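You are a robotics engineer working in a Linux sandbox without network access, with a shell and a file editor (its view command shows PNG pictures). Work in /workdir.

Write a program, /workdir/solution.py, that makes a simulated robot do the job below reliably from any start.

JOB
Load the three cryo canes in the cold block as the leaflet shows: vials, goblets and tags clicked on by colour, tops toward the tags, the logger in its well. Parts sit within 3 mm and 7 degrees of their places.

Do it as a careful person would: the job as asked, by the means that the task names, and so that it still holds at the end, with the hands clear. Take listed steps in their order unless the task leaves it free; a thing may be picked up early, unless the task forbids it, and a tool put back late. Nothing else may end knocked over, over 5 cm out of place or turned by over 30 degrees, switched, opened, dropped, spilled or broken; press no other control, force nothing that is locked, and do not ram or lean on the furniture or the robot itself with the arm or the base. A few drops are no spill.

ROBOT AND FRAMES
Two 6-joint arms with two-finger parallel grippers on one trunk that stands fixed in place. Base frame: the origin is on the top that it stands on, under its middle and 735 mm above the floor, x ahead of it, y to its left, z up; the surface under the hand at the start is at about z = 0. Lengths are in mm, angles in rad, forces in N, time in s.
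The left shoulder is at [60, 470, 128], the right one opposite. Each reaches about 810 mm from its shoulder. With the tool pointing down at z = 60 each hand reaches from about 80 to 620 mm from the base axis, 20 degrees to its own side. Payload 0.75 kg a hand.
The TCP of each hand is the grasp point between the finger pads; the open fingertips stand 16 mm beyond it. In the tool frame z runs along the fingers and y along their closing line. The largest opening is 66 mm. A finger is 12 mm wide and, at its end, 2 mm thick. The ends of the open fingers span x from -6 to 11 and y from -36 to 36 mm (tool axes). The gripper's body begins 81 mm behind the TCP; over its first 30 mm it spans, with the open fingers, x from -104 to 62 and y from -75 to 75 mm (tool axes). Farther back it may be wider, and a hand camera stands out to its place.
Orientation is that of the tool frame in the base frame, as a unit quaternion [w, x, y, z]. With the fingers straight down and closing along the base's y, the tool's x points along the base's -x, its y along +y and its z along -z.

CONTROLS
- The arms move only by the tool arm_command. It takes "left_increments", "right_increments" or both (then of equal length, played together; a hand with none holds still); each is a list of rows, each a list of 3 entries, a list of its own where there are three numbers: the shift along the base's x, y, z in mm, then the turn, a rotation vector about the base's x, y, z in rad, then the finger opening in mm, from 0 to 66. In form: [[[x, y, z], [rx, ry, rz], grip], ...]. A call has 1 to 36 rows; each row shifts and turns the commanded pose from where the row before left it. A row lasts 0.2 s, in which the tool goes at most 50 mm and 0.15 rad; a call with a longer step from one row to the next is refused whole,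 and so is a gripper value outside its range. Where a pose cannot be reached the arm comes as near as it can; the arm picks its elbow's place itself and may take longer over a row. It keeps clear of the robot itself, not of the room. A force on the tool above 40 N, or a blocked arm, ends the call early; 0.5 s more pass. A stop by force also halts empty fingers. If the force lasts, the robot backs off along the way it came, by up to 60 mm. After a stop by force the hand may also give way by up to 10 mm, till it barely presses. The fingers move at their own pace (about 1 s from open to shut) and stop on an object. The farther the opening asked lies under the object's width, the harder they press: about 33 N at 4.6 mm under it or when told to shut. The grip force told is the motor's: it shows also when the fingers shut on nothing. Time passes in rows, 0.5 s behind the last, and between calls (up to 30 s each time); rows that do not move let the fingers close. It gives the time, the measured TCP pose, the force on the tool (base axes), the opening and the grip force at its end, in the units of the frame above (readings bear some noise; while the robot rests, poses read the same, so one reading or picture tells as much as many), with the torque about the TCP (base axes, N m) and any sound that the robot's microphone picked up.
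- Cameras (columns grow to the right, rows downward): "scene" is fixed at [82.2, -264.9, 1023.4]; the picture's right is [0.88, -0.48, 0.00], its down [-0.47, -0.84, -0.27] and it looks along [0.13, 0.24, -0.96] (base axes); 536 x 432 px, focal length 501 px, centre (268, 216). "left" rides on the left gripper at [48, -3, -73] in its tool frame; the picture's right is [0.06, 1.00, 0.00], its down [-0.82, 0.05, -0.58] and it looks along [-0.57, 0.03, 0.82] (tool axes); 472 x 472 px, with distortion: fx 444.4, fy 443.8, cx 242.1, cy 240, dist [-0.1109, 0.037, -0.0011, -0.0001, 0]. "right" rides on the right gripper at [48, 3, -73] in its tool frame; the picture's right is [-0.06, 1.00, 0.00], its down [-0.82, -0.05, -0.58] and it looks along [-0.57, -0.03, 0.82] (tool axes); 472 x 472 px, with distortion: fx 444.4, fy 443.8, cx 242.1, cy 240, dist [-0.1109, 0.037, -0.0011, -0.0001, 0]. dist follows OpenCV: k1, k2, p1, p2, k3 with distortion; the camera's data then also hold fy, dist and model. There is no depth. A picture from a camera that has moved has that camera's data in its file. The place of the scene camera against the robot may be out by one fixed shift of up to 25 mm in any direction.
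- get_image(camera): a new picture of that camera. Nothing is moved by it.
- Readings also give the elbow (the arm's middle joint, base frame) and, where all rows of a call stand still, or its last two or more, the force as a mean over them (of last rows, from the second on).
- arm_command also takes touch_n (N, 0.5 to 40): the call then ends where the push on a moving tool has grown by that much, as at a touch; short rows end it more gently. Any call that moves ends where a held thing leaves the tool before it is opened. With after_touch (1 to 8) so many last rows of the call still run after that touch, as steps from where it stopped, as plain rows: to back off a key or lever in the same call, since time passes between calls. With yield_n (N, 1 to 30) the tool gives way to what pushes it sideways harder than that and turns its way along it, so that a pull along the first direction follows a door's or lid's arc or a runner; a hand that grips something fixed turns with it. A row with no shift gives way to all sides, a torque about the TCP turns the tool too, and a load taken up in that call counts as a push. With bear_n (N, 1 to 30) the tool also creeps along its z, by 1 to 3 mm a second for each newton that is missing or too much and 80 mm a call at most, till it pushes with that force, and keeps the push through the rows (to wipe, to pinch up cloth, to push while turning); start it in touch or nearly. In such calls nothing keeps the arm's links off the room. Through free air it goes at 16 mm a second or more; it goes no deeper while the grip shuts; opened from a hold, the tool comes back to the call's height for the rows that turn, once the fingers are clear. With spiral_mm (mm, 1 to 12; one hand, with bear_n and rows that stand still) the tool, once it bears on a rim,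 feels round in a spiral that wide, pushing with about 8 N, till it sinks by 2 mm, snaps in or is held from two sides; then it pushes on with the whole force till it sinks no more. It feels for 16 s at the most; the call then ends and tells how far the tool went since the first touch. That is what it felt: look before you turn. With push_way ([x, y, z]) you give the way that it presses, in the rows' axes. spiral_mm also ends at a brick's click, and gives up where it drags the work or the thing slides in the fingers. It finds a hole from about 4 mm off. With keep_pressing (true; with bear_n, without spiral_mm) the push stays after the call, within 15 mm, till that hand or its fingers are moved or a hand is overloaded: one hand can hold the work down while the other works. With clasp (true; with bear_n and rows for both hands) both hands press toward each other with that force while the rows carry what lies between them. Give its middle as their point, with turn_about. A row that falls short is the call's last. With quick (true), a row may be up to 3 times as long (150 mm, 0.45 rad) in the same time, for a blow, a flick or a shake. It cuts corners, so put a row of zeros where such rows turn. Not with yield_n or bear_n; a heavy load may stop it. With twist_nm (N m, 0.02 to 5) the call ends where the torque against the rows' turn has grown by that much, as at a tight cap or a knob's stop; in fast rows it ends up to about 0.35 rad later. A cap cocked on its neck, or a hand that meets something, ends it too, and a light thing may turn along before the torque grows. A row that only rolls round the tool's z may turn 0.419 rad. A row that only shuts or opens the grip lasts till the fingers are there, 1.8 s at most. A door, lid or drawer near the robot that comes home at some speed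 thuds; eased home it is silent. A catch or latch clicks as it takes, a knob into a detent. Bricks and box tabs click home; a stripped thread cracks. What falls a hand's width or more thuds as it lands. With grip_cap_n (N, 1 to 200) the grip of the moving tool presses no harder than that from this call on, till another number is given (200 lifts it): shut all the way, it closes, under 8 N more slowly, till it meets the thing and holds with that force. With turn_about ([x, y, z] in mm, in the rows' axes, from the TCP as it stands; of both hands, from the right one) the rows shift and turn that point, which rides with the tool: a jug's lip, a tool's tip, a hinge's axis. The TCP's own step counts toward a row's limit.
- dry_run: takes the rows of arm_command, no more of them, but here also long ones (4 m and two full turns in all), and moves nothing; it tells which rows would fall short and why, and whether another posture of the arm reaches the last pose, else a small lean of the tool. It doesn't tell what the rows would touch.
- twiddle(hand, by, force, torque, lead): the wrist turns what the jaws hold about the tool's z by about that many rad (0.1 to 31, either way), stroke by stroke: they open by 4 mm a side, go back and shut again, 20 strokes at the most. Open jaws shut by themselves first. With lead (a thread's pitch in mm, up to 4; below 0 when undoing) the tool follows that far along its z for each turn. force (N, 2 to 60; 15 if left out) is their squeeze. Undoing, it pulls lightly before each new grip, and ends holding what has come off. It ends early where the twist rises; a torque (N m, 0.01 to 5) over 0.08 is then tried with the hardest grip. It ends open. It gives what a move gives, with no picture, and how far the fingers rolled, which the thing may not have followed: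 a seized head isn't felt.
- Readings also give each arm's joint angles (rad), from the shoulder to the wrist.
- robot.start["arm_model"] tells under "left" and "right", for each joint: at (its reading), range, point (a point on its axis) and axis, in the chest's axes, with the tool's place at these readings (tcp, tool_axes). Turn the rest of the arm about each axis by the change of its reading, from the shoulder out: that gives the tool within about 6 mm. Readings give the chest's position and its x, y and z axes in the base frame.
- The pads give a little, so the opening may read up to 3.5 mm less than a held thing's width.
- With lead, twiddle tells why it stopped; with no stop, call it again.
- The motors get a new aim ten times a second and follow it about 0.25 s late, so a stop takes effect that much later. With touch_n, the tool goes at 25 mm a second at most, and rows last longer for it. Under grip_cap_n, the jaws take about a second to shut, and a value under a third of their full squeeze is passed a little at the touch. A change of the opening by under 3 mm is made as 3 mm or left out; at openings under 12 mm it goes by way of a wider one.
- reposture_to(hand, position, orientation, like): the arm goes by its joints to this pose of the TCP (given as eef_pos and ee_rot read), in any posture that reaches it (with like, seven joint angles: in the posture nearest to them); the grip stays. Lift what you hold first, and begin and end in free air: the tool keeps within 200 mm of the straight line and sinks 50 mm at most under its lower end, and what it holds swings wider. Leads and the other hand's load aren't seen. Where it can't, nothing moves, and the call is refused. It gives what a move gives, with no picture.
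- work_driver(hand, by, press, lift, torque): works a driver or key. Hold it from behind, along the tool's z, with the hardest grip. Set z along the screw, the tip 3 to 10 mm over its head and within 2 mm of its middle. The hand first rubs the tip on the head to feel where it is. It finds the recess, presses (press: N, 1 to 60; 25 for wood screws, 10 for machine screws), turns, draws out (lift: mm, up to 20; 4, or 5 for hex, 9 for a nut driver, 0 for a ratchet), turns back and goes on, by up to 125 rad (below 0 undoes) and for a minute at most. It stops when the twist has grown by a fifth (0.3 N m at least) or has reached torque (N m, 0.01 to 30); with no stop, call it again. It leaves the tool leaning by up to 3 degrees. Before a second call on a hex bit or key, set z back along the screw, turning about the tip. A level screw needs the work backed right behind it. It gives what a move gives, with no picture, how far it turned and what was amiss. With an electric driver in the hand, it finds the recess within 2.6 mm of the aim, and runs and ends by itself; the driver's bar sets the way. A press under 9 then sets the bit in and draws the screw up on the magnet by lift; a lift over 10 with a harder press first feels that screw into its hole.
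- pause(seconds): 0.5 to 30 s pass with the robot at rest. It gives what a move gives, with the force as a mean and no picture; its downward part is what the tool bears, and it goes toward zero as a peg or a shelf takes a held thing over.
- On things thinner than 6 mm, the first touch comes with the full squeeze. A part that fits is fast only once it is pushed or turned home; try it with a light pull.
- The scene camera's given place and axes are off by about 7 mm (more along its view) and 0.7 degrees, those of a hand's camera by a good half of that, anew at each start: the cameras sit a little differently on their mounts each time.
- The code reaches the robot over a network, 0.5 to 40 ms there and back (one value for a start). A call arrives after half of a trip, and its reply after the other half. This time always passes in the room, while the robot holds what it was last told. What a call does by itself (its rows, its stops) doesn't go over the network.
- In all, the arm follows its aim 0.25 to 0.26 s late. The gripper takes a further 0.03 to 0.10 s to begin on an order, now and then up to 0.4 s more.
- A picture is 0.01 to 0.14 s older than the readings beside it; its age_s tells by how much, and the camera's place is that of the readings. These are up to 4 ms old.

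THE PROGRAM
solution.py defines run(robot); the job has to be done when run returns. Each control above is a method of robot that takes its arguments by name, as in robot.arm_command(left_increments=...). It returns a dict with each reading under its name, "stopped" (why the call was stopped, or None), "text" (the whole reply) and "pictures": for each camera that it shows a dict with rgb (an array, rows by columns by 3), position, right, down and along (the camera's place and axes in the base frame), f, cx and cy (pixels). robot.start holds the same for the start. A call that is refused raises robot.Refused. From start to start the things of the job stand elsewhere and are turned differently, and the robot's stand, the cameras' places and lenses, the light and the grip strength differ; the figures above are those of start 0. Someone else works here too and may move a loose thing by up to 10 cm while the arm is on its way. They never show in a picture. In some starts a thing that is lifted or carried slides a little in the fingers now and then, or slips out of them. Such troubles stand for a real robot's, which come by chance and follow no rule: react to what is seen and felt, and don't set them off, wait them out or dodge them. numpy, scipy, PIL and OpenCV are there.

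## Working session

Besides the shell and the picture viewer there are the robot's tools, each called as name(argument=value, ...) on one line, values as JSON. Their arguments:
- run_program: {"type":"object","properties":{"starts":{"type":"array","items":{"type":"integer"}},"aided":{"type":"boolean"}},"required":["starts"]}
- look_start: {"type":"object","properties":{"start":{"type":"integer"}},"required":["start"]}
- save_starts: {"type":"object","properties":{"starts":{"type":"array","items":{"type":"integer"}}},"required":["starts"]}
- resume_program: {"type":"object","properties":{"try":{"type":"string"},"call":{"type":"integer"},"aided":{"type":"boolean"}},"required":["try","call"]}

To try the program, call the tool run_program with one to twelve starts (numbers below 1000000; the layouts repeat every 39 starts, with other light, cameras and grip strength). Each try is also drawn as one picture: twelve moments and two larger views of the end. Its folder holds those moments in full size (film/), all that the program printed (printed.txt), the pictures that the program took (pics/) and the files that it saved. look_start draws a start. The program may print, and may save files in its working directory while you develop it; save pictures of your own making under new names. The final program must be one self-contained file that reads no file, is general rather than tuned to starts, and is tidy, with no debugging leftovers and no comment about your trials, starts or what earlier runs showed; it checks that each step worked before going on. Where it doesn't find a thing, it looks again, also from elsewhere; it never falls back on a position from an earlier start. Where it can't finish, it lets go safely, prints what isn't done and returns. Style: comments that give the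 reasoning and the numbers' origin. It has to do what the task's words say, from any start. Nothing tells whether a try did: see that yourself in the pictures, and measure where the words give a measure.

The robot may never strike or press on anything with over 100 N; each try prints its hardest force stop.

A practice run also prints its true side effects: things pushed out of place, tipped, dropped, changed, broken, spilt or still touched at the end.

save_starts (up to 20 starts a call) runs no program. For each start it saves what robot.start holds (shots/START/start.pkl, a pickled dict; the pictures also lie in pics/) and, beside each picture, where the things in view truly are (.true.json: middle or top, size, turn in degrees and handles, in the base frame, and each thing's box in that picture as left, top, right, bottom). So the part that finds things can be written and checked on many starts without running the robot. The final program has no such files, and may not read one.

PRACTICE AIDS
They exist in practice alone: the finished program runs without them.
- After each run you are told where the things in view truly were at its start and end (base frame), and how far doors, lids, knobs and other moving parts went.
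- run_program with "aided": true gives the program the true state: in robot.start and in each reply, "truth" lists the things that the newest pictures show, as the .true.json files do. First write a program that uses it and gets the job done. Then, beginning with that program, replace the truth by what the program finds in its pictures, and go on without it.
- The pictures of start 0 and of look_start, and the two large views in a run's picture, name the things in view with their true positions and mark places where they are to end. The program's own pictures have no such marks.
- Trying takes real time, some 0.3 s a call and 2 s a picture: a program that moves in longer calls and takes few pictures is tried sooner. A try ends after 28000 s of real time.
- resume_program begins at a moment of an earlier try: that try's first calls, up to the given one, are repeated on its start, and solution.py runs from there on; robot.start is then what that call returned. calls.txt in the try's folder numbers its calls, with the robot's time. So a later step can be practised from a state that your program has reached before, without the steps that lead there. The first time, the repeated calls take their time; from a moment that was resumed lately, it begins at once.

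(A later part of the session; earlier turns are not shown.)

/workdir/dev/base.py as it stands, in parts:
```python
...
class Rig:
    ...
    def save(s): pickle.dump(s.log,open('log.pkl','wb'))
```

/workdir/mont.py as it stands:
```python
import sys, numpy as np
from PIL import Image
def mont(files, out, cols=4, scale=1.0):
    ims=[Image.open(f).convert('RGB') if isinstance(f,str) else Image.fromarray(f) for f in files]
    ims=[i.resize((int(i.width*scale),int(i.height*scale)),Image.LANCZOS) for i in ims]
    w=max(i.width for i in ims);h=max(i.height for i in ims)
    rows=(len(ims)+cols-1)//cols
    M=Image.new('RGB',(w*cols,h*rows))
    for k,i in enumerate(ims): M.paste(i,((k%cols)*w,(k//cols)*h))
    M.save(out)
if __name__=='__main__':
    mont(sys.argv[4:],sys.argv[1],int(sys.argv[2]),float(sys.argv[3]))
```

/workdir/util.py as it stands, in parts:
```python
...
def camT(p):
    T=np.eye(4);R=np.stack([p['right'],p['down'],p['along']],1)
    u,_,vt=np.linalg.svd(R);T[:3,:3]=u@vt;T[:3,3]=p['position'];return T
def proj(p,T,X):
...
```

run_program(starts=[1], aided=true)

```text
start 1: the program ran to its end; ended at 234 s after 203 calls; force stops 0; side effects: none; picture: runs/007_start1/film.png
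truly, at the start (base frame, mm): red cane middle [325.0, -225.0, 22.0], turned 180.0 degrees; blue cane middle [325.0, -265.0, 22.0], turned 180.0 degrees; green cane middle [325.0, -185.0, 22.0], turned 180.0 degrees; temperature logger middle [456.0, -85.0, 31.0], turned -12.0 degrees; red vial middle [176.0, 268.0, 14.0], turned 76.0 degrees; red vial middle [272.0, 315.0, 14.0], turned 90.0 degrees; red vial middle [314.0, 235.0, 14.0], turned -90.0 degrees; red vial middle [338.0, 344.0, 14.0], turned 2.0 degrees; red vial middle [398.0, 315.0, 14.0], turned -90.0 degrees; blue vial middle [223.0, 360.0, 14.0], turned 165.0 degrees; blue vial middle [272.0, 235.0, 14.0], turned -90.0 degrees; blue vial middle [288.0, 396.0, 14.0], turned -153.0 degrees; blue vial middle [356.0, 235.0, 14.0], turned 90.0 degrees; blue vial middle [402.0, 204.0, 14.0], turned 25.0 degrees; straw goblet middle [397.0, -315.0, 14.0], turned 180.0 degrees; red tag middle [349.0, 127.0, 15.0], turned 42.0 degrees
truly, at the end (base frame, mm): red cane middle [325.0, -225.0, 22.0], turned 180.0 degrees; blue cane middle [325.0, -265.0, 22.0], turned 180.0 degrees; green cane middle [325.0, -185.0, 22.0], turned 180.0 degrees; temperature logger middle [456.0, -85.0, 31.0], turned -12.0 degrees; red vial middle [176.0, 268.0, 14.0], turned 76.0 degrees; red vial middle [338.0, 344.0, 14.0], turned 2.0 degrees; red vial middle [398.0, 315.0, 14.0], turned -90.0 degrees; blue vial middle [288.0, 396.0, 14.0], turned -153.0 degrees; blue vial middle [356.0, 235.0, 14.0], turned 90.0 degrees; blue vial middle [402.0, 204.0, 14.0], turned 25.0 degrees; straw goblet middle [245.0, -369.0, 13.0], turned 95.0 degrees; straw goblet middle [397.0, -315.0, 14.0], turned 180.0 degrees; blue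 tag middle [425.0, 157.0, 15.0], turned 36.0 degrees; green tag middle [464.0, 131.0, 15.0], turned 118.0 degrees; cold block middle [253.0, 20.0, 25.0], turned -90.0 degrees; cane kit board middle [325.0, 20.0, 8.0], turned -90.0 degrees
94.  80.] err [-0.7  2.2 -1.8] dq [ -7.7   -0.78   8.43  16.    -0.25 -15.9 ] F [-1.16, 2.99, 0.25] g 65.9  
166 left [244.  96.  80.] err [-0.9  1.  -2.2] dq [ -5.59   4.62   1.24  16.     2.55 -13.79] F [1.93, -4.56, 0.88] g 65.9  
168 left [244.  98.  80.] err [-2.2  1.2 -4.6] dq [ -4.46  10.01   2.09  16.     3.31 -13.66] F [3.31, -7.12, 0.43] g 65.9  
170 left [244. 100.  80.] err [-1.9  1.4 -6.5] dq [ -4.31  15.39   0.99  16.     5.03 -13.52] F [3.91, -8.73, -0.67] g 65.9  
172 left [244. 100.  82.] err [-2.   1.6 -8.6] dq [ -4.31  18.01   4.32  16.    -0.92 -13.52] F [3.13, -6.91, -3.54] g 65.9  
174 left [244. 100.  84.] err [ -2.4   2.3 -10.1] dq [ -4.31  18.6    7.7   16.    -1.89 -13.52] F [2.55, -4.71, -4.69] g 65.9  
176 left [244. 100.  86.] err [ -3.    3.1 -10. ] dq [ -4.31  17.15  11.12  16.    -2.86 -13.52] F [1.74, -3.55, -4.13] g 65.9  
178 left [244. 100.  88.] err [ -2.9   4.  -11.1] dq [ -4.31  18.66  14.59  16.    -3.84 -13.52] F [0.77, -2.41, -5.24] g 65.9  
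180 left [244. 100.  86.] err [-2.8  4.  -9.1] dq [ -4.31  14.15  11.12  16.     2.14 -14.52] F [2.22, -4.74, -2.65] g 65.9  
182 left [244. 100.  84.] err [-2.2  2.9 -7.2] dq [ -6.31  11.6    7.7   16.     3.11 -14.52] F [2.68, -5.56, -0.99] g 65.9  
184 left [244. 100.  82.] err [-1.7  1.8 -5.2] dq [ -6.31   9.01   4.32  16.     4.08 -14.52] F [2.69, -5.83, -0.21] g 65.9  
186 left [244. 100.  80.] err [-1.3  1.2 -3.4] dq [ -6.31   6.39   0.99  16.     3.03 -14.52] F [2.57, -5.63, 1.11] g 65.9  
188 left [244. 100.  78.] err [-1.2  1.3 -2.4] dq [ -6.31   3.73   1.7   16.     3.98 -14.52] F [2.6, -5.01, 1.2] g 65.9  
190 left [244. 100.  76.] err [-1.5  1.4 -1.5] dq [ -6.31   1.04   3.45  16.     3.92 -14.52] F [2.12, -4.12, 2.34] g 65.9  
192 left [244. 100.  74.] err [-1.4  1.5 -0.5] dq [ -6.31  -1.69   3.25  16.     4.85 -14.52] F [2.15, -3.2, 2.48] g 65.9  
194 left [244. 100.  72.] err [-1.3  1.3  0.4] dq [ -6.31  -4.45   4.09  16.     1.77 -14.52] F [0.88, -2.35, 3.11] g 65.9  
196 left [244. 100.  74.] err [-1.3  1.4 -1.6] dq [ -6.31  -1.69   7.25  16.    -2.15 -14.52] F [-0.32, 0.3, 0.38] g 65.9  
198 left [244. 100.  76.] err [-1.7  1.9 -3.5] dq [ -6.31   1.04  10.45  16.    -6.08 -14.52] F [-0.54, 0.42, -0.8] g 65.9  
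200 left [244. 100.  78.] err [-2.   2.7 -5.4] dq [ -6.31   3.73  13.7   16.    -5.02 -14.52] F [-0.02, -0.11, -1.79] g 65.9  
202 left [244. 100.  80.] err [-2.8  4.1 -7.5] dq [ -6.31   6.39  16.99  16.    -3.97 -14.52] F [-1.84, 3.18, -3.44] g 65.9
```

```bash
cd /workdir; ls runs/007_start1 | head; cut -c1-150 runs/007_start1/printed.txt | sed 's/ g 65.9//' | head -100
```

```text
calls.txt
film
film.png
log.pkl
pics
printed.txt
solution.py
1 left [300. 420. 250.] err [ 0.2 -1.3  0.5] dq [ 0.6   3.88 -6.71  5.    6.23 -1.4 ] F [5.8, -1.54, 3.48]  
2 right [ 300. -380.  250.] err [ 0.3 -2.   6.4] dq [-16.77   4.29 -25.05  12.    28.17 -19.77] F [6.15, 2.63, 4.3]  
4 right [ 300. -150.  250.] err [-0.6 -2.2  4.8] dq [ -5.32 -12.53   0.71   2.31   1.67  10.44] F [-8.51, -7.47, -5.71]  
6 right [260. -80. 200.] err [-0.5 -1.6  6. ] dq [-11.61   9.67 -34.63  23.36  40.8   -3.24] F [-1.01, -2.16, 2.16]  
8 right [ 260. -150.  150.] err [-1.4 -1.   0.8] dq [ -8.2   15.67 -21.12  21.    38.85 -10.4 ] F [5.62, 8.63, 1.45]  
10 right [ 260. -225.  150.] err [ 0.9 -0.6  2.7] dq [-7.03 -1.49 -7.06  4.17 11.58 -2.2 ] F [6.48, 6.3, -0.76]  
12 right [ 380. -225.  100.] err [-3.2 -2.7  5.8] dq [ -5.87 -23.75  18.79  10.45   1.52   3.29] F [-8.13, -4.83, -1.38]  
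14 right [ 300. -225.   90.] err [-0.8 -2.8  1.7] dq [-8.49 -3.7   1.14  4.49 11.41 -2.65] F [8.39, 6.18, -0.58]  
16 right [ 210. -225.   90.] err [ 0.1 -3.2  5. ] dq [ -8.96 -14.77  -1.4    0.74  18.47   1.55] F [6.1, 5.82, -0.45]  
18 right [ 210. -225.   60.] err [-1.8 -3.4  5.3] dq [-21.27  -8.2  -12.71  30.4   49.95 -27.71] F [5.04, 5.56, -0.93]  
20 right [ 270. -225.   60.] err [-3.7 -4.9  4.6] dq [-16.17 -14.69   0.29  24.46  40.1  -22.96] F [-4.42, -4.42, -0.77]  
22 right [ 330. -225.   60.] err [-4.6 -3.7  4.1] dq [-12.79  -9.05  -1.88  20.42  39.61 -15.18] F [-5.65, -4.11, -0.56]  
24 right [ 390. -225.   60.] err [-4.6 -3.   3.5] dq [-10.42  -5.42  -4.32  20.27  41.11 -15.5 ] F [-6.0, -3.98, -0.55]  
26 right [ 440. -225.   60.] err [-4.5 -2.7  2.6] dq [ -9.51  -2.13  -4.53  18.49  38.42 -13.03] F [-8.0, -4.04, -0.51]  
28 right [ 420. -225.   60.] err [-2.2 -2.8 -3. ] dq [ -7.56  -1.24  12.24  12.    -1.59 -14.56] F [9.02, 5.56, -2.8]  
30 right [ 330. -185.   60.] err [-3.1 -4.  -0.2] dq [ -4.42  -9.17  12.4    9.     6.18 -11.42] F [6.92, 6.83, -1.4]  
32 right [ 330. -225.   60.] err [-3.  -2.4  1.3] dq [-3.89 -8.24  7.91  9.    8.73 -5.89] F [6.96, 6.85, -1.2]  
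34 right [ 400. -315.   50.] err [-5.1 -3.1  5.1] dq [ -8.73 -24.27  16.95  14.     9.73 -13.73] F [-6.94, -3.32, 0.94]  
36 right [ 420. -315.   50.] err [-5.1 -2.1  5.4] dq [ -8.57  -6.66 -11.18  21.    51.25 -17.77] F [-7.82, -2.94, -0.7]  
38 right [ 400. -225.  130.] err [-3.4 -3.4 -5.4] dq [-10.41   2.32  14.74  17.     3.35 -11.41] F [0.78, 0.58, -5.36]  
40 right [ 244. -130.  100.] err [-2.4 -2.8  0. ] dq [ -9.75   9.17 -11.87  23.    35.1  -13.96] F [5.29, 9.52, -0.45]  
42 right [ 300. -115.   75.] err [-4.8 -4.7  4.5] dq [ -7.32 -11.18   0.23  23.    35.36 -12.52] F [-5.0, -6.53, -0.08]  
44 right [ 300. -105.   75.] err [-2.7 -5.8  3.6] dq [ -3.14 -24.5   25.84   3.    -3.94  -5.14] F [-4.7, -6.98, 0.02]  
46 right [ 220. -110.   70.] err [-1.9 -4.  -0.3] dq [-0.57 -6.74 10.19  2.    6.96 -0.57] F [4.25, 9.62, -1.61]  
48 right [ 244. -100.   80.] err [-2.8 -4.7  4.1] dq [  0.69   3.39 -20.01  -2.    57.03   9.28] F [-4.31, -7.61, -1.02]  
50 right [ 244. -100.   80.] err [-1.5 -3.6  0.8] dq [-11.31   3.39  -8.01  24.    31.03 -28.52] F [2.31, 5.45, 0.0]  
52 right [ 244. -100.   80.] err [-1.7 -3.5  0.8] dq [-11.31   3.39  -8.01  26.    31.03 -28.52] F [2.95, 5.97, -0.34] g 39.9  
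54 right [ 244. -100.   80.] err [-1.4 -3.9  0.8] dq [-11.31   3.39  -8.01  24.    33.03 -20.52] F [1.42, 2.71, -1.46] g 19.9  
56 right [ 244. -100.   80.] err [-1.6 -3.8  0.9] dq [-13.31   3.39  -8.01  26.    33.03 -23.52] F [2.48, 5.45, -0.47] g 13.0  
58 right [ 244. -100.   80.] err [-1.8 -3.9 -0.4] dq [-13.31   3.39  -2.01  26.    26.03 -23.52] F [4.0, 8.19, -0.14] g 0.0  
60 right [ 244. -100.   80.] err [-1.9 -4.8 -0.5] dq [-13.31   3.39  -2.01  24.    29.03 -23.52] F [2.51, 4.8, -0.86]  
62 right [244. -40.  80.] err [-1.6 -5.4  3.1] dq [-11.47 -11.19   8.1   24.    18.49 -16.67] F [-3.75, -8.83, -0.95]  
64 right [244.  30.  80.] err [-0.5 -5.8  2.3] dq [-12.18 -10.8   14.18  24.    15.03 -12.38] F [-4.64, -13.22, -2.02]  
66 right [244. 100.  80.] err [-0.6 -7.5  0.1] dq [-11.68 -10.09  16.64  22.91  22.85 -15.56] F [-4.84, -13.52, -0.86]  
68 right [ 244. -100.  200.] err [-0.5  1.5 -1.8] dq [ -9.31  23.84 -26.72  26.    30.29  -6.52] F [4.73, 10.41, 1.19]  
69 right [ 400. -200.  200.] err [ 0.1 -2.4 -2.4] dq [-14.59  21.81 -26.12  13.99  53.75 -10.2 ] F [8.55, 4.59, 1.52]  
71 right [ 450. -260.  200.] err [-3.3 -3.4  2.8] dq [-12.13   5.15 -15.69   7.5   48.32   2.49] F [-8.29, -1.85, -3.35]  
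73 right [ 300. -380.  250.] err [ 1.9 -1.4  5.7] dq [-23.77   2.29 -21.05  19.    14.17 -21.77] F [7.06, 2.2, 2.67]  
74 left [300. 250. 250.] err [ 0.1  1.5 -0.1] dq [-2.51 -6.27  7.01 -5.69 -5.29 -1.41] F [-7.35, 4.48, -4.73]  
76 left [260. 150. 200.] err [0.5 0.4 1.1] dq [-9.14 -0.03 -5.01 12.96  4.1  -2.3 ] F [0.02, -0.28, 2.9]  
78 left [260. 200. 150.] err [-0.8  0.4 -4.6] dq [-4.25 17.63 -3.15 12.    7.93 -8.45] F [5.0, -7.12, 0.7]  
80 left [244. 150.  80.] err [0.3 0.8 2.7] dq [ -6.96  -6.21  -2.43  12.    10.05 -16.17] F [0.84, -0.36, 3.45]  
82 left [244. 140.  80.] err [-1.3  4.1 -1.2] dq [  2.84 -10.78  19.23  -7.   -10.04   0.84] F [-3.38, 6.99, -0.62]  
84 left [244. 140.  80.] err [-1.5  3.7 -0.7] dq [  7.84   1.22   0.23 -17.    17.96  12.58] F [-2.54, 4.82, -0.04]  
86 left [244. 140. 150.] err [-1.9  2.3 -9.2] dq [ 11.14  22.57   0.29 -20.14  14.44  14.18] F [0.48, -1.53, -4.72]  
88 left [320. 235.  60.] err [-1.5  0.   2.5] dq [  3.06 -12.96   8.62   2.    -4.25   2.06] F [0.82, -1.14, 3.29]  
90 left [314. 235.  50.] err [0.  1.6 2.6] dq [ -9.56  -6.83  -2.01  12.    10.25 -15.77] F [0.6, -0.65, 3.92]  
92 left [314. 235.  36.] err [-0.4  2.   3.5] dq [ -9.56  -9.42   0.78  14.    11.04 -16.77] F [0.27, -0.26, 3.91]  
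94 left [314. 235.  50.] err [-4.4  3.7 -6.3] dq [ 10.44  16.17   2.99 -19.    14.25  18.17] F [-0.51, 0.39, -4.62]  
96 left [380. 280. 100.] err [-3.3  1.3 -1.2] dq [  1.94 -11.76  18.96  -3.05 -11.28   4.8 ] F [-7.22, 3.57, -0.84]  
98 left [230. 280. 100.] err [-0.3  1.7 -1. ] dq [ 0.9   1.62  1.21 -5.06  3.16  3.89] F [6.72, -4.33, -0.28]  
100 left [400. 150.  60.] err [-4.3  4.9 -2. ] dq [ -1.1  -10.82  25.4    0.    -2.17   3.9 ] F [-5.9, 6.09, 0.8]  
102 left [380. 200. 200.] err [-1.1 -0.9 -9.7] dq [-2.85 16.83  6.66 12.   -1.08 -3.12] F [4.37, -4.35, -1.65]  
103 left [430. 280. 200.] err [ 0.   0.1 -6.9] dq [-4.89 21.41 -4.95  7.72 17.21 -9.89] F [9.53, -2.95, 1.27]  
105 left [244. 100. 200.] err [-1.2  2.2 -1.9] dq [ -8.31  -4.16  12.28  17.    -0.71 -13.52] F [-4.24, 8.11, -3.6]  
106 left [244. 100.  80.] err [0.6 1.6 1.9] dq [ -9.31  -5.61   2.99  16.     3.03 -14.52] F [0.58, -0.61, 3.55]  
108 left [246. 100.  80.] err [-1.4  1.6  1.1] dq [ -4.99  -6.29   7.02  16.     1.68 -14.19] F [-1.16, 0.96, 3.1]  
110 left [248. 100.  80.] err [-2.5  2.3  0.2] dq [ -4.68  -8.    11.11  16.     0.3  -12.89] F [-2.26, 4.0, 1.32]  
112 left [250. 100.  80.] err [-2.8  3.  -1. ] dq [ -3.4   -6.73  15.24  16.    -1.1  -12.6 ] F [-3.87, 6.06, -0.16]  
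114 left [252. 100.  80.] err [-2.5  3.8 -1.7] dq [ -6.13  -6.49  15.41  16.    -2.51 -13.33] F [-3.99, 7.44, -0.82]  
116 left [250. 100.  80.] err [-0.5  3.8 -1.7] dq [-10.4   -3.73  13.24  16.    -1.1  -17.6 ] F [-3.08, 6.65, -0.85]  
118 left [248. 100.  80.] err [ 0.1  3.1 -1.8] dq [-11.68  -2.     9.11  16.     0.3  -18.89] F [-1.41, 2.58, 0.1]  
120 left [246. 100.  80.] err [ 0.5  2.1 -1.8] dq [-10.99   0.71   5.02  16.     1.68 -19.19] F [0.87, -0.81, 0.94]  
122 left [244. 100.  80.] err [ 0.4  1.9 -2.2] dq [ -9.31   3.39   2.99  16.     3.03 -18.52] F [2.58, -4.44, 1.54]  
124 left [242. 100.  80.] err [ 0.4  1.9 -2.8] dq [-10.66   6.04   1.99  16.     4.37 -18.86] F [3.03, -4.87, 1.46]  
126 left [240. 100.  80.] err [ 0.4  1.9 -4.2] dq [-10.02   8.67   2.04  16.     3.69 -18.22] F [3.29, -5.89, 0.89]  
128 left [238. 100.  80.] err [ 0.1  2.7 -5.5] dq [-10.4   11.28   3.14  16.     2.99 -19.6 ] F [4.05, -7.11, -0.1]  
130 left [236. 100.  80.] err [-0.5  2.6 -6.7] dq [ -9.8   13.86   4.27  16.     3.28 -17.  ] F [4.32, -7.99, -0.84]  
132 left [238. 100.  80.] err [-2.5  2.5 -6.7] dq [ -5.4   11.28   8.14  16.     1.99 -12.6 ] F [1.9, -4.16, -2.21]  
134 left [240. 100.  80.] err [-3.   3.2 -6.7] dq [ -4.02   8.67  12.04  16.     0.69 -11.22] F [1.79, -3.87, -2.28]  
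136 left [242. 100.  80.] err [-3.7  3.8 -6.6] dq [ -3.66   6.04  14.99  16.    -0.63 -11.86] F [-0.25, 0.07, -2.72]  
138 left [244. 100.  80.] err [-3.2  4.1 -6. ] dq [ -4.31   3.39  16.99  16.    -1.97 -13.52] F [-1.87, 3.59, -2.97]  
140 left [244. 102.  80.] err [-3.   2.2 -6. ] dq [ -2.15   8.75   8.93  16.     0.73 -12.35] F [0.73, -1.73, -1.67]  
142 left [244. 104.  80.] err [-2.4  1.5 -6.7] dq [ -3.97  14.09   3.92  16.     3.39 -12.17] F [4.2, -8.15, -0.59]  
144 left [244. 106.  80.] err [-2.2  1.8 -8. ] dq [ -4.76  17.42   2.96  16.     4.02 -13.97] F [4.87, -10.05, -1.27]  
146 left [244. 108.  80.] err [-2.   2.1 -7.4] dq [ -4.54  17.74   2.05  16.     4.62 -12.74] F [4.99, -10.03, -1.06]  
148 left [244. 106.  80.] err [-1.9  3.9 -7.4] dq [ -6.76  12.42   9.96  16.     2.02 -14.97] F [1.71, -3.26, -1.45]  
150 left [244. 104.  80.] err [-1.9  5.9 -7.4] dq [ -8.97   5.09  17.92  16.    -0.61 -17.17] F [-0.71, 2.13, -2.81]  
152 left [244. 102.  80.] err [-1.1  5.1 -4.8] dq [-11.15  -0.25  15.93  16.    -1.27 -18.35] F [-1.79, 4.36, -3.15]  
154 left [244. 100.  80.] err [-1.1  4.  -2.4] dq [ -9.31  -5.61  14.99  16.    -1.97 -18.52] F [-2.93, 6.54, -1.61]  
156 left [244.  98.  80.] err [-0.9  4.2 -1.6] dq [-10.46  -5.99  16.09  16.    -3.69 -18.66] F [-3.69, 7.5, -0.74]  
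158 left [244.  96.  80.] err [-1.2  3.9 -1.3] dq [ -8.59  -6.38  15.24  16.    -2.45 -17.79] F [-3.63, 7.49, -0.75]  
160 left [244.  94.  80.] err [-0.5  4.1 -0.8] dq [-10.7   -7.78  15.43  16.    -2.25 -19.9 ] F [-3.77, 7.97, -0.99]  
162 left [244.  92.  80.] err [-0.7  4.2 -1.8] dq [ -9.79  -6.2   16.68  16.    -3.07 -17.99] F [-3.17, 7.76, -1.07]  
164 left [244.  94.  80.] err [-0.7  2.2 -1.8] dq [ -7.7   -0.78   8.43  16.    -0.25 -15.9 ] F [-1.16, 2.99, 0.25]  
166 left [244.  96.  80.] err [-0.9  1.  -2.2] dq [ -5.59   4.62   1.24  16.     2.55 -13.79] F [1.93, -4.56, 0.88]  
168 left [244.  98.  80.] err [-2.2  1.2 -4.6] dq [ -4.46  10.01   2.09  16.     3.31 -13.66] F [3.31, -7.12, 0.43]  
170 left [244. 100.  80.] err [-1.9  1.4 -6.5] dq [ -4.31  15.39   0.99  16.     5.03 -13.52] F [3.91, -8.73, -0.67]  
172 left [244. 100.  82.] err [-2.   1.6 -8.6] dq [ -4.31  18.01   4.32  16.    -0.92 -13.52] F [3.13, -6.91, -3.54]  
174 left [244. 100.  84.] err [ -2.4   2.3 -10.1] dq [ -4.31  18.6    7.7   16.    -1.89 -13.52] F [2.55, -4.71, -4.69]  
176 left [244. 100.  86.] err [ -3.    3.1 -10. ] dq [ -4.31  17.15  11.12  16.    -2.86 -13.52] F [1.74, -3.55, -4.13]  
178 left [244. 100.  88.] err [ -2.9   4.  -11.1] dq [ -4.31  18.66  14.59  16.    -3.84 -13.52] F [0.77, -2.41, -5.24]  
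180 left [244. 100.  86.] err [-2.8  4.  -9.1] dq [ -4.31  14.15  11.12  16.     2.14 -14.52] F [2.22, -4.74, -2.65]  
182 left [244. 100.  84.] err [-2.2  2.9 -7.2] dq [ -6.31  11.6    7.7   16.     3.11 -14.52] F [2.68, -5.56, -0.99]  
184 left [244. 100.  82.] err [-1.7  1.8 -5.2] dq [ -6.31   9.01   4.32  16.     4.08 -14.52] F [2.69, -5.83, -0.21]  
186 left [244. 100.  80.] err [-1.3  1.2 -3.4] dq [ -6.31   6.39   0.99  16.     3.03 -14.52] F [2.57, -5.63, 1.11]  
188 left [244. 100.  78.] err [-1.2  1.3 -2.4] dq [ -6.31   3.73   1.7   16.     3.98 -14.52] F [2.6, -5.01, 1.2]  
190 left [244. 100.  76.] err [-1.5  1.4 -1.5] dq [ -6.31   1.04   3.45  16.     3.92 -14.52] F [2.12, -4.12, 2.34]  
192 left [244. 100.  74.] err [-1.4  1.5 -0.5] dq [ -6.31  -1.69   3.25  16.     4.85 -14.52] F [2.15, -3.2, 2.48]  
194 left [244. 100.  72.] err [-1.3  1.3  0.4] dq [ -6.31  -4.45   4.09  16.     1.77 -14.52] F [0.88, -2.35, 3.11]  
```

```bash
cd /workdir; python3 - <<'E'
from util import *
L=pickle.load(open('runs/007_start1/log.pkl','rb'))
seen={}
for e in L:
    for t in e.get('truth') or []:
        seen.setdefault(t['name'],t)
for t in seen.values(): print(t)
P=[(i,e) for i,e in enumerate(L) if e['kind']=='pic']
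ims=[]
for i,e in P[1:49]:
    im=e['pic']['rgb'][::-1,::-1].copy(); cv2.putText(im,str(i),(10,40),0,1.2,(255,255,0),2); ims.append(im)
mont(ims,'v/c.png',8,.42)
print(L[3]['pic'].keys(), L[5]['pic']['position'],L[5]['pic']['right'])
E
```

```text
{'name': 'red cane', 'centre': [325.0, -225.0, 22.0], 'size': [290.0, 17.0, 12.0], 'yaw': 180.0, 'tilt': 0, 'foot_top_z': [16.0, 28.0]}
{'name': 'blue cane', 'centre': [325.0, -265.0, 22.0], 'size': [290.0, 17.0, 12.0], 'yaw': 180.0, 'tilt': 0, 'foot_top_z': [16.0, 28.0]}
{'name': 'green cane', 'centre': [325.0, -185.0, 22.0], 'size': [290.0, 17.0, 12.0], 'yaw': 180.0, 'tilt': 0, 'foot_top_z': [16.0, 28.0]}
{'name': 'temperature logger', 'centre': [456.0, -85.0, 31.0], 'size': [18.0, 18.0, 46.0], 'yaw': -12.0, 'tilt': 0, 'foot_top_z': [8.0, 54.0]}
{'name': 'red vial', 'centre': [176.0, 268.0, 14.0], 'size': [47.0, 13.0, 13.0], 'yaw': 76.0, 'tilt': 11, 'foot_top_z': [7.0, 22.0]}
{'name': 'blue vial', 'centre': [223.0, 360.0, 14.0], 'size': [47.0, 13.0, 13.0], 'yaw': 165.0, 'tilt': 11, 'foot_top_z': [7.0, 22.0]}
{'name': 'straw goblet', 'centre': [245.0, -369.0, 13.0], 'size': [118.0, 13.0, 13.0], 'yaw': 95.0, 'tilt': 14, 'foot_top_z': [-1.0, 28.0]}
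dict_keys(['position', 'right', 'down', 'along', 'f', 'cx', 'cy', 'age_s', 'rgb']) [ 293.3 -149.6  342.2] [ 0.06  1.   -0.03]
```

View /workdir/v/c.png

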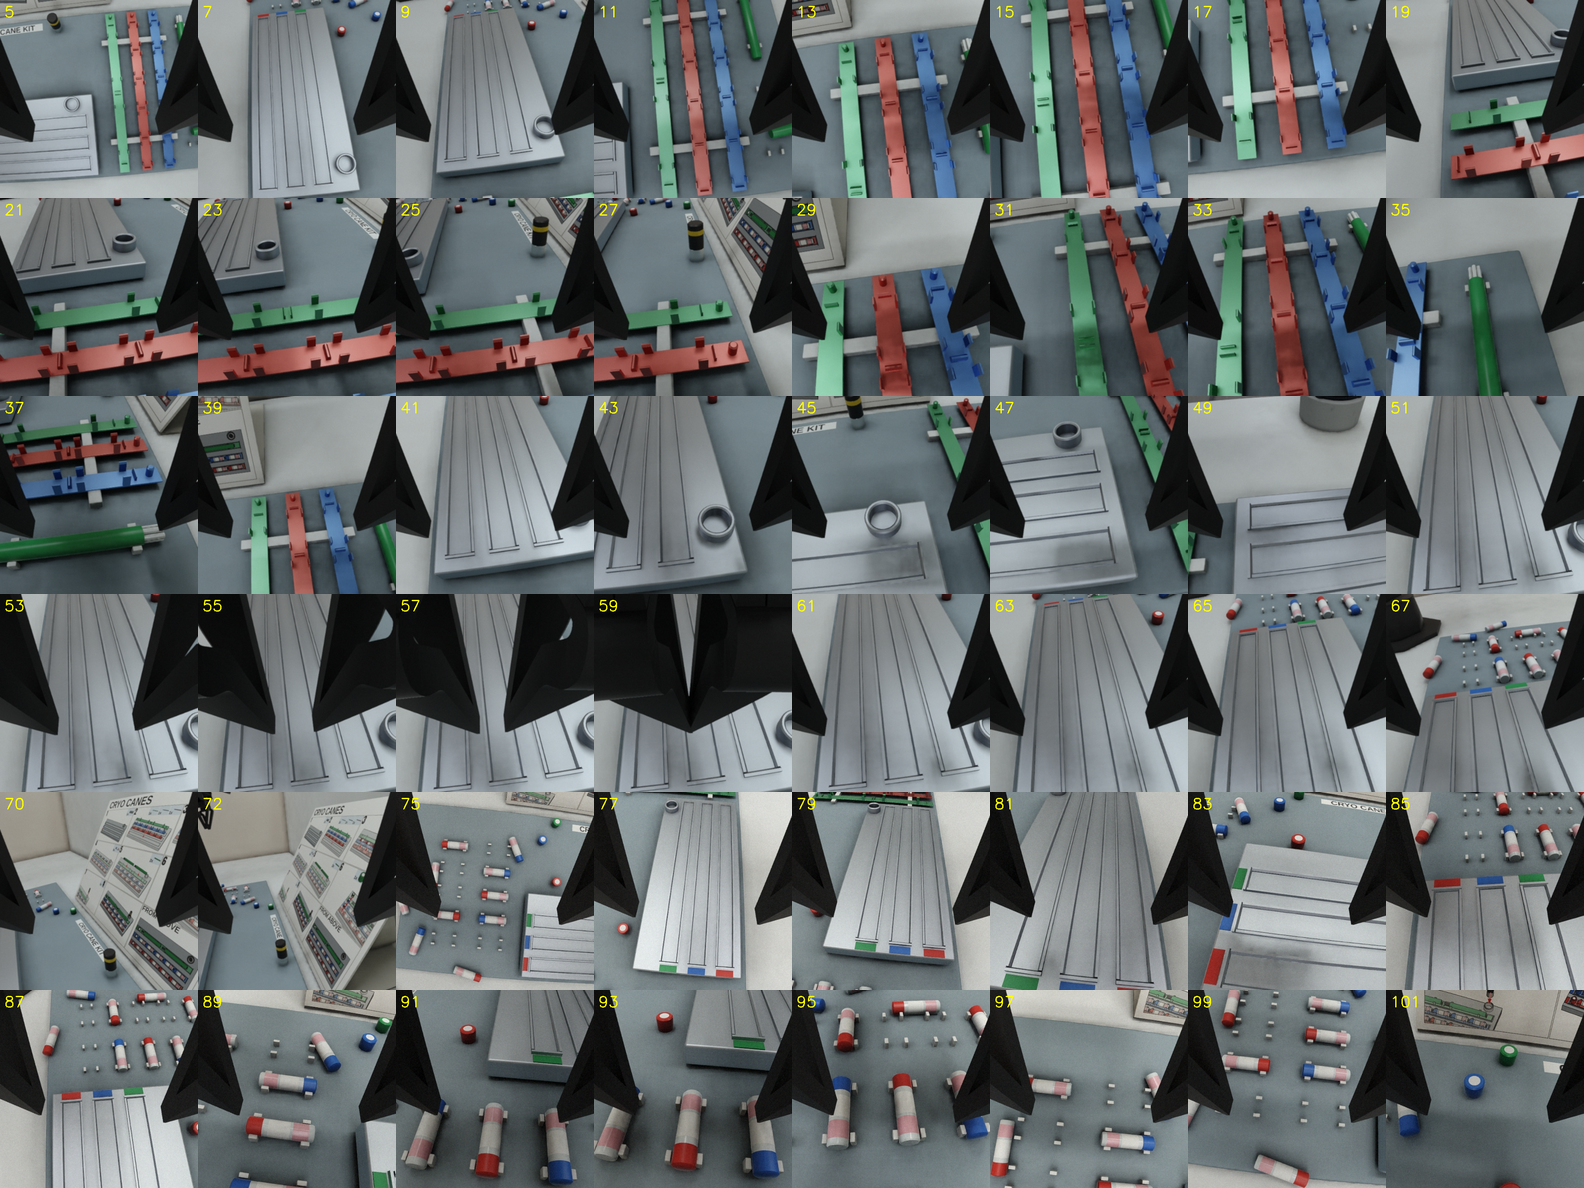

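```bash
cd /workdir; python3 - <<'E'
from util import *
L=pickle.load(open('runs/007_start1/log.pkl','rb'))
seen={}
for i,e in enumerate(L):
    for t in (e.get('truth') or [])+(e['r'].get('truth') or []):
        if t['name'] not in seen: print(i,t)
        seen.setdefault(t['name'],t)
print([ (i,len(e.get('truth') or [])) for i,e in enumerate(L) if e['kind']=='pic'][:20])
print(L[6]['r'].keys())
import glob
for f in glob.glob('shots/*/pics/*.true.json'):
    for t in json.load(open(f))['things']:
        if t['name'] not in seen: print(f,t); seen[t['name']]=t
def big(i,s=3):
    im=cv2.resize(L[i]['pic']['rgb'],None,fx=s,fy=s,interpolation=cv2.INTER_CUBIC)
    return im
Image.fromarray(big(23)[::-1,::-1].copy()).save('v/c.png')
E
```

```text
0 {'name': 'red cane', 'centre': [325.0, -225.0, 22.0], 'size': [290.0, 17.0, 12.0], 'yaw': 180.0, 'tilt': 0, 'foot_top_z': [16.0, 28.0]}
0 {'name': 'blue cane', 'centre': [325.0, -265.0, 22.0], 'size': [290.0, 17.0, 12.0], 'yaw': 180.0, 'tilt': 0, 'foot_top_z': [16.0, 28.0]}
0 {'name': 'green cane', 'centre': [325.0, -185.0, 22.0], 'size': [290.0, 17.0, 12.0], 'yaw': 180.0, 'tilt': 0, 'foot_top_z': [16.0, 28.0]}
0 {'name': 'temperature logger', 'centre': [456.0, -85.0, 31.0], 'size': [18.0, 18.0, 46.0], 'yaw': -12.0, 'tilt': 0, 'foot_top_z': [8.0, 54.0]}
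0 {'name': 'red vial', 'centre': [176.0, 268.0, 14.0], 'size': [47.0, 13.0, 13.0], 'yaw': 76.0, 'tilt': 11, 'foot_top_z': [7.0, 22.0]}
0 {'name': 'blue vial', 'centre': [223.0, 360.0, 14.0], 'size': [47.0, 13.0, 13.0], 'yaw': 165.0, 'tilt': 11, 'foot_top_z': [7.0, 22.0]}
0 {'name': 'straw goblet', 'centre': [397.0, -315.0, 14.0], 'size': [118.0, 13.0, 13.0], 'yaw': 180.0, 'tilt': 4, 'foot_top_z': [8.0, 21.0]}
0 {'name': 'red tag', 'centre': [349.0, 127.0, 15.0], 'size': [16.0, 16.0, 14.0], 'yaw': 42.0, 'tilt': 0, 'foot_top_z': [8.0, 22.0]}
[(3, 16), (5, 16), (7, 16), (9, 16), (11, 16), (13, 16), (15, 16), (17, 16), (19, 16), (21, 16), (23, 16), (25, 16), (27, 16), (29, 16), (31, 16), (33, 16), (35, 16), (37, 16), (39, 16), (41, 16)]
dict_keys(['stopped', 'text', 'clock', 'left_eef_pos', 'left_ee_rot', 'left_contact_force', 'left_mean force', 'left_wrist_torque', 'left_opening', 'left_grip_force', 'left_joint angles', 'left_elbow', 'right_eef_pos', 'right_ee_rot', 'right_contact_force', 'right_mean force', 'right_wrist_torque', 'right_opening', 'right_grip_force', 'right_joint angles', 'right_elbow', "right joints allow a turn about the tool's z of", 'chest position', 'chest axes', 'truth', 'pictures'])
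```

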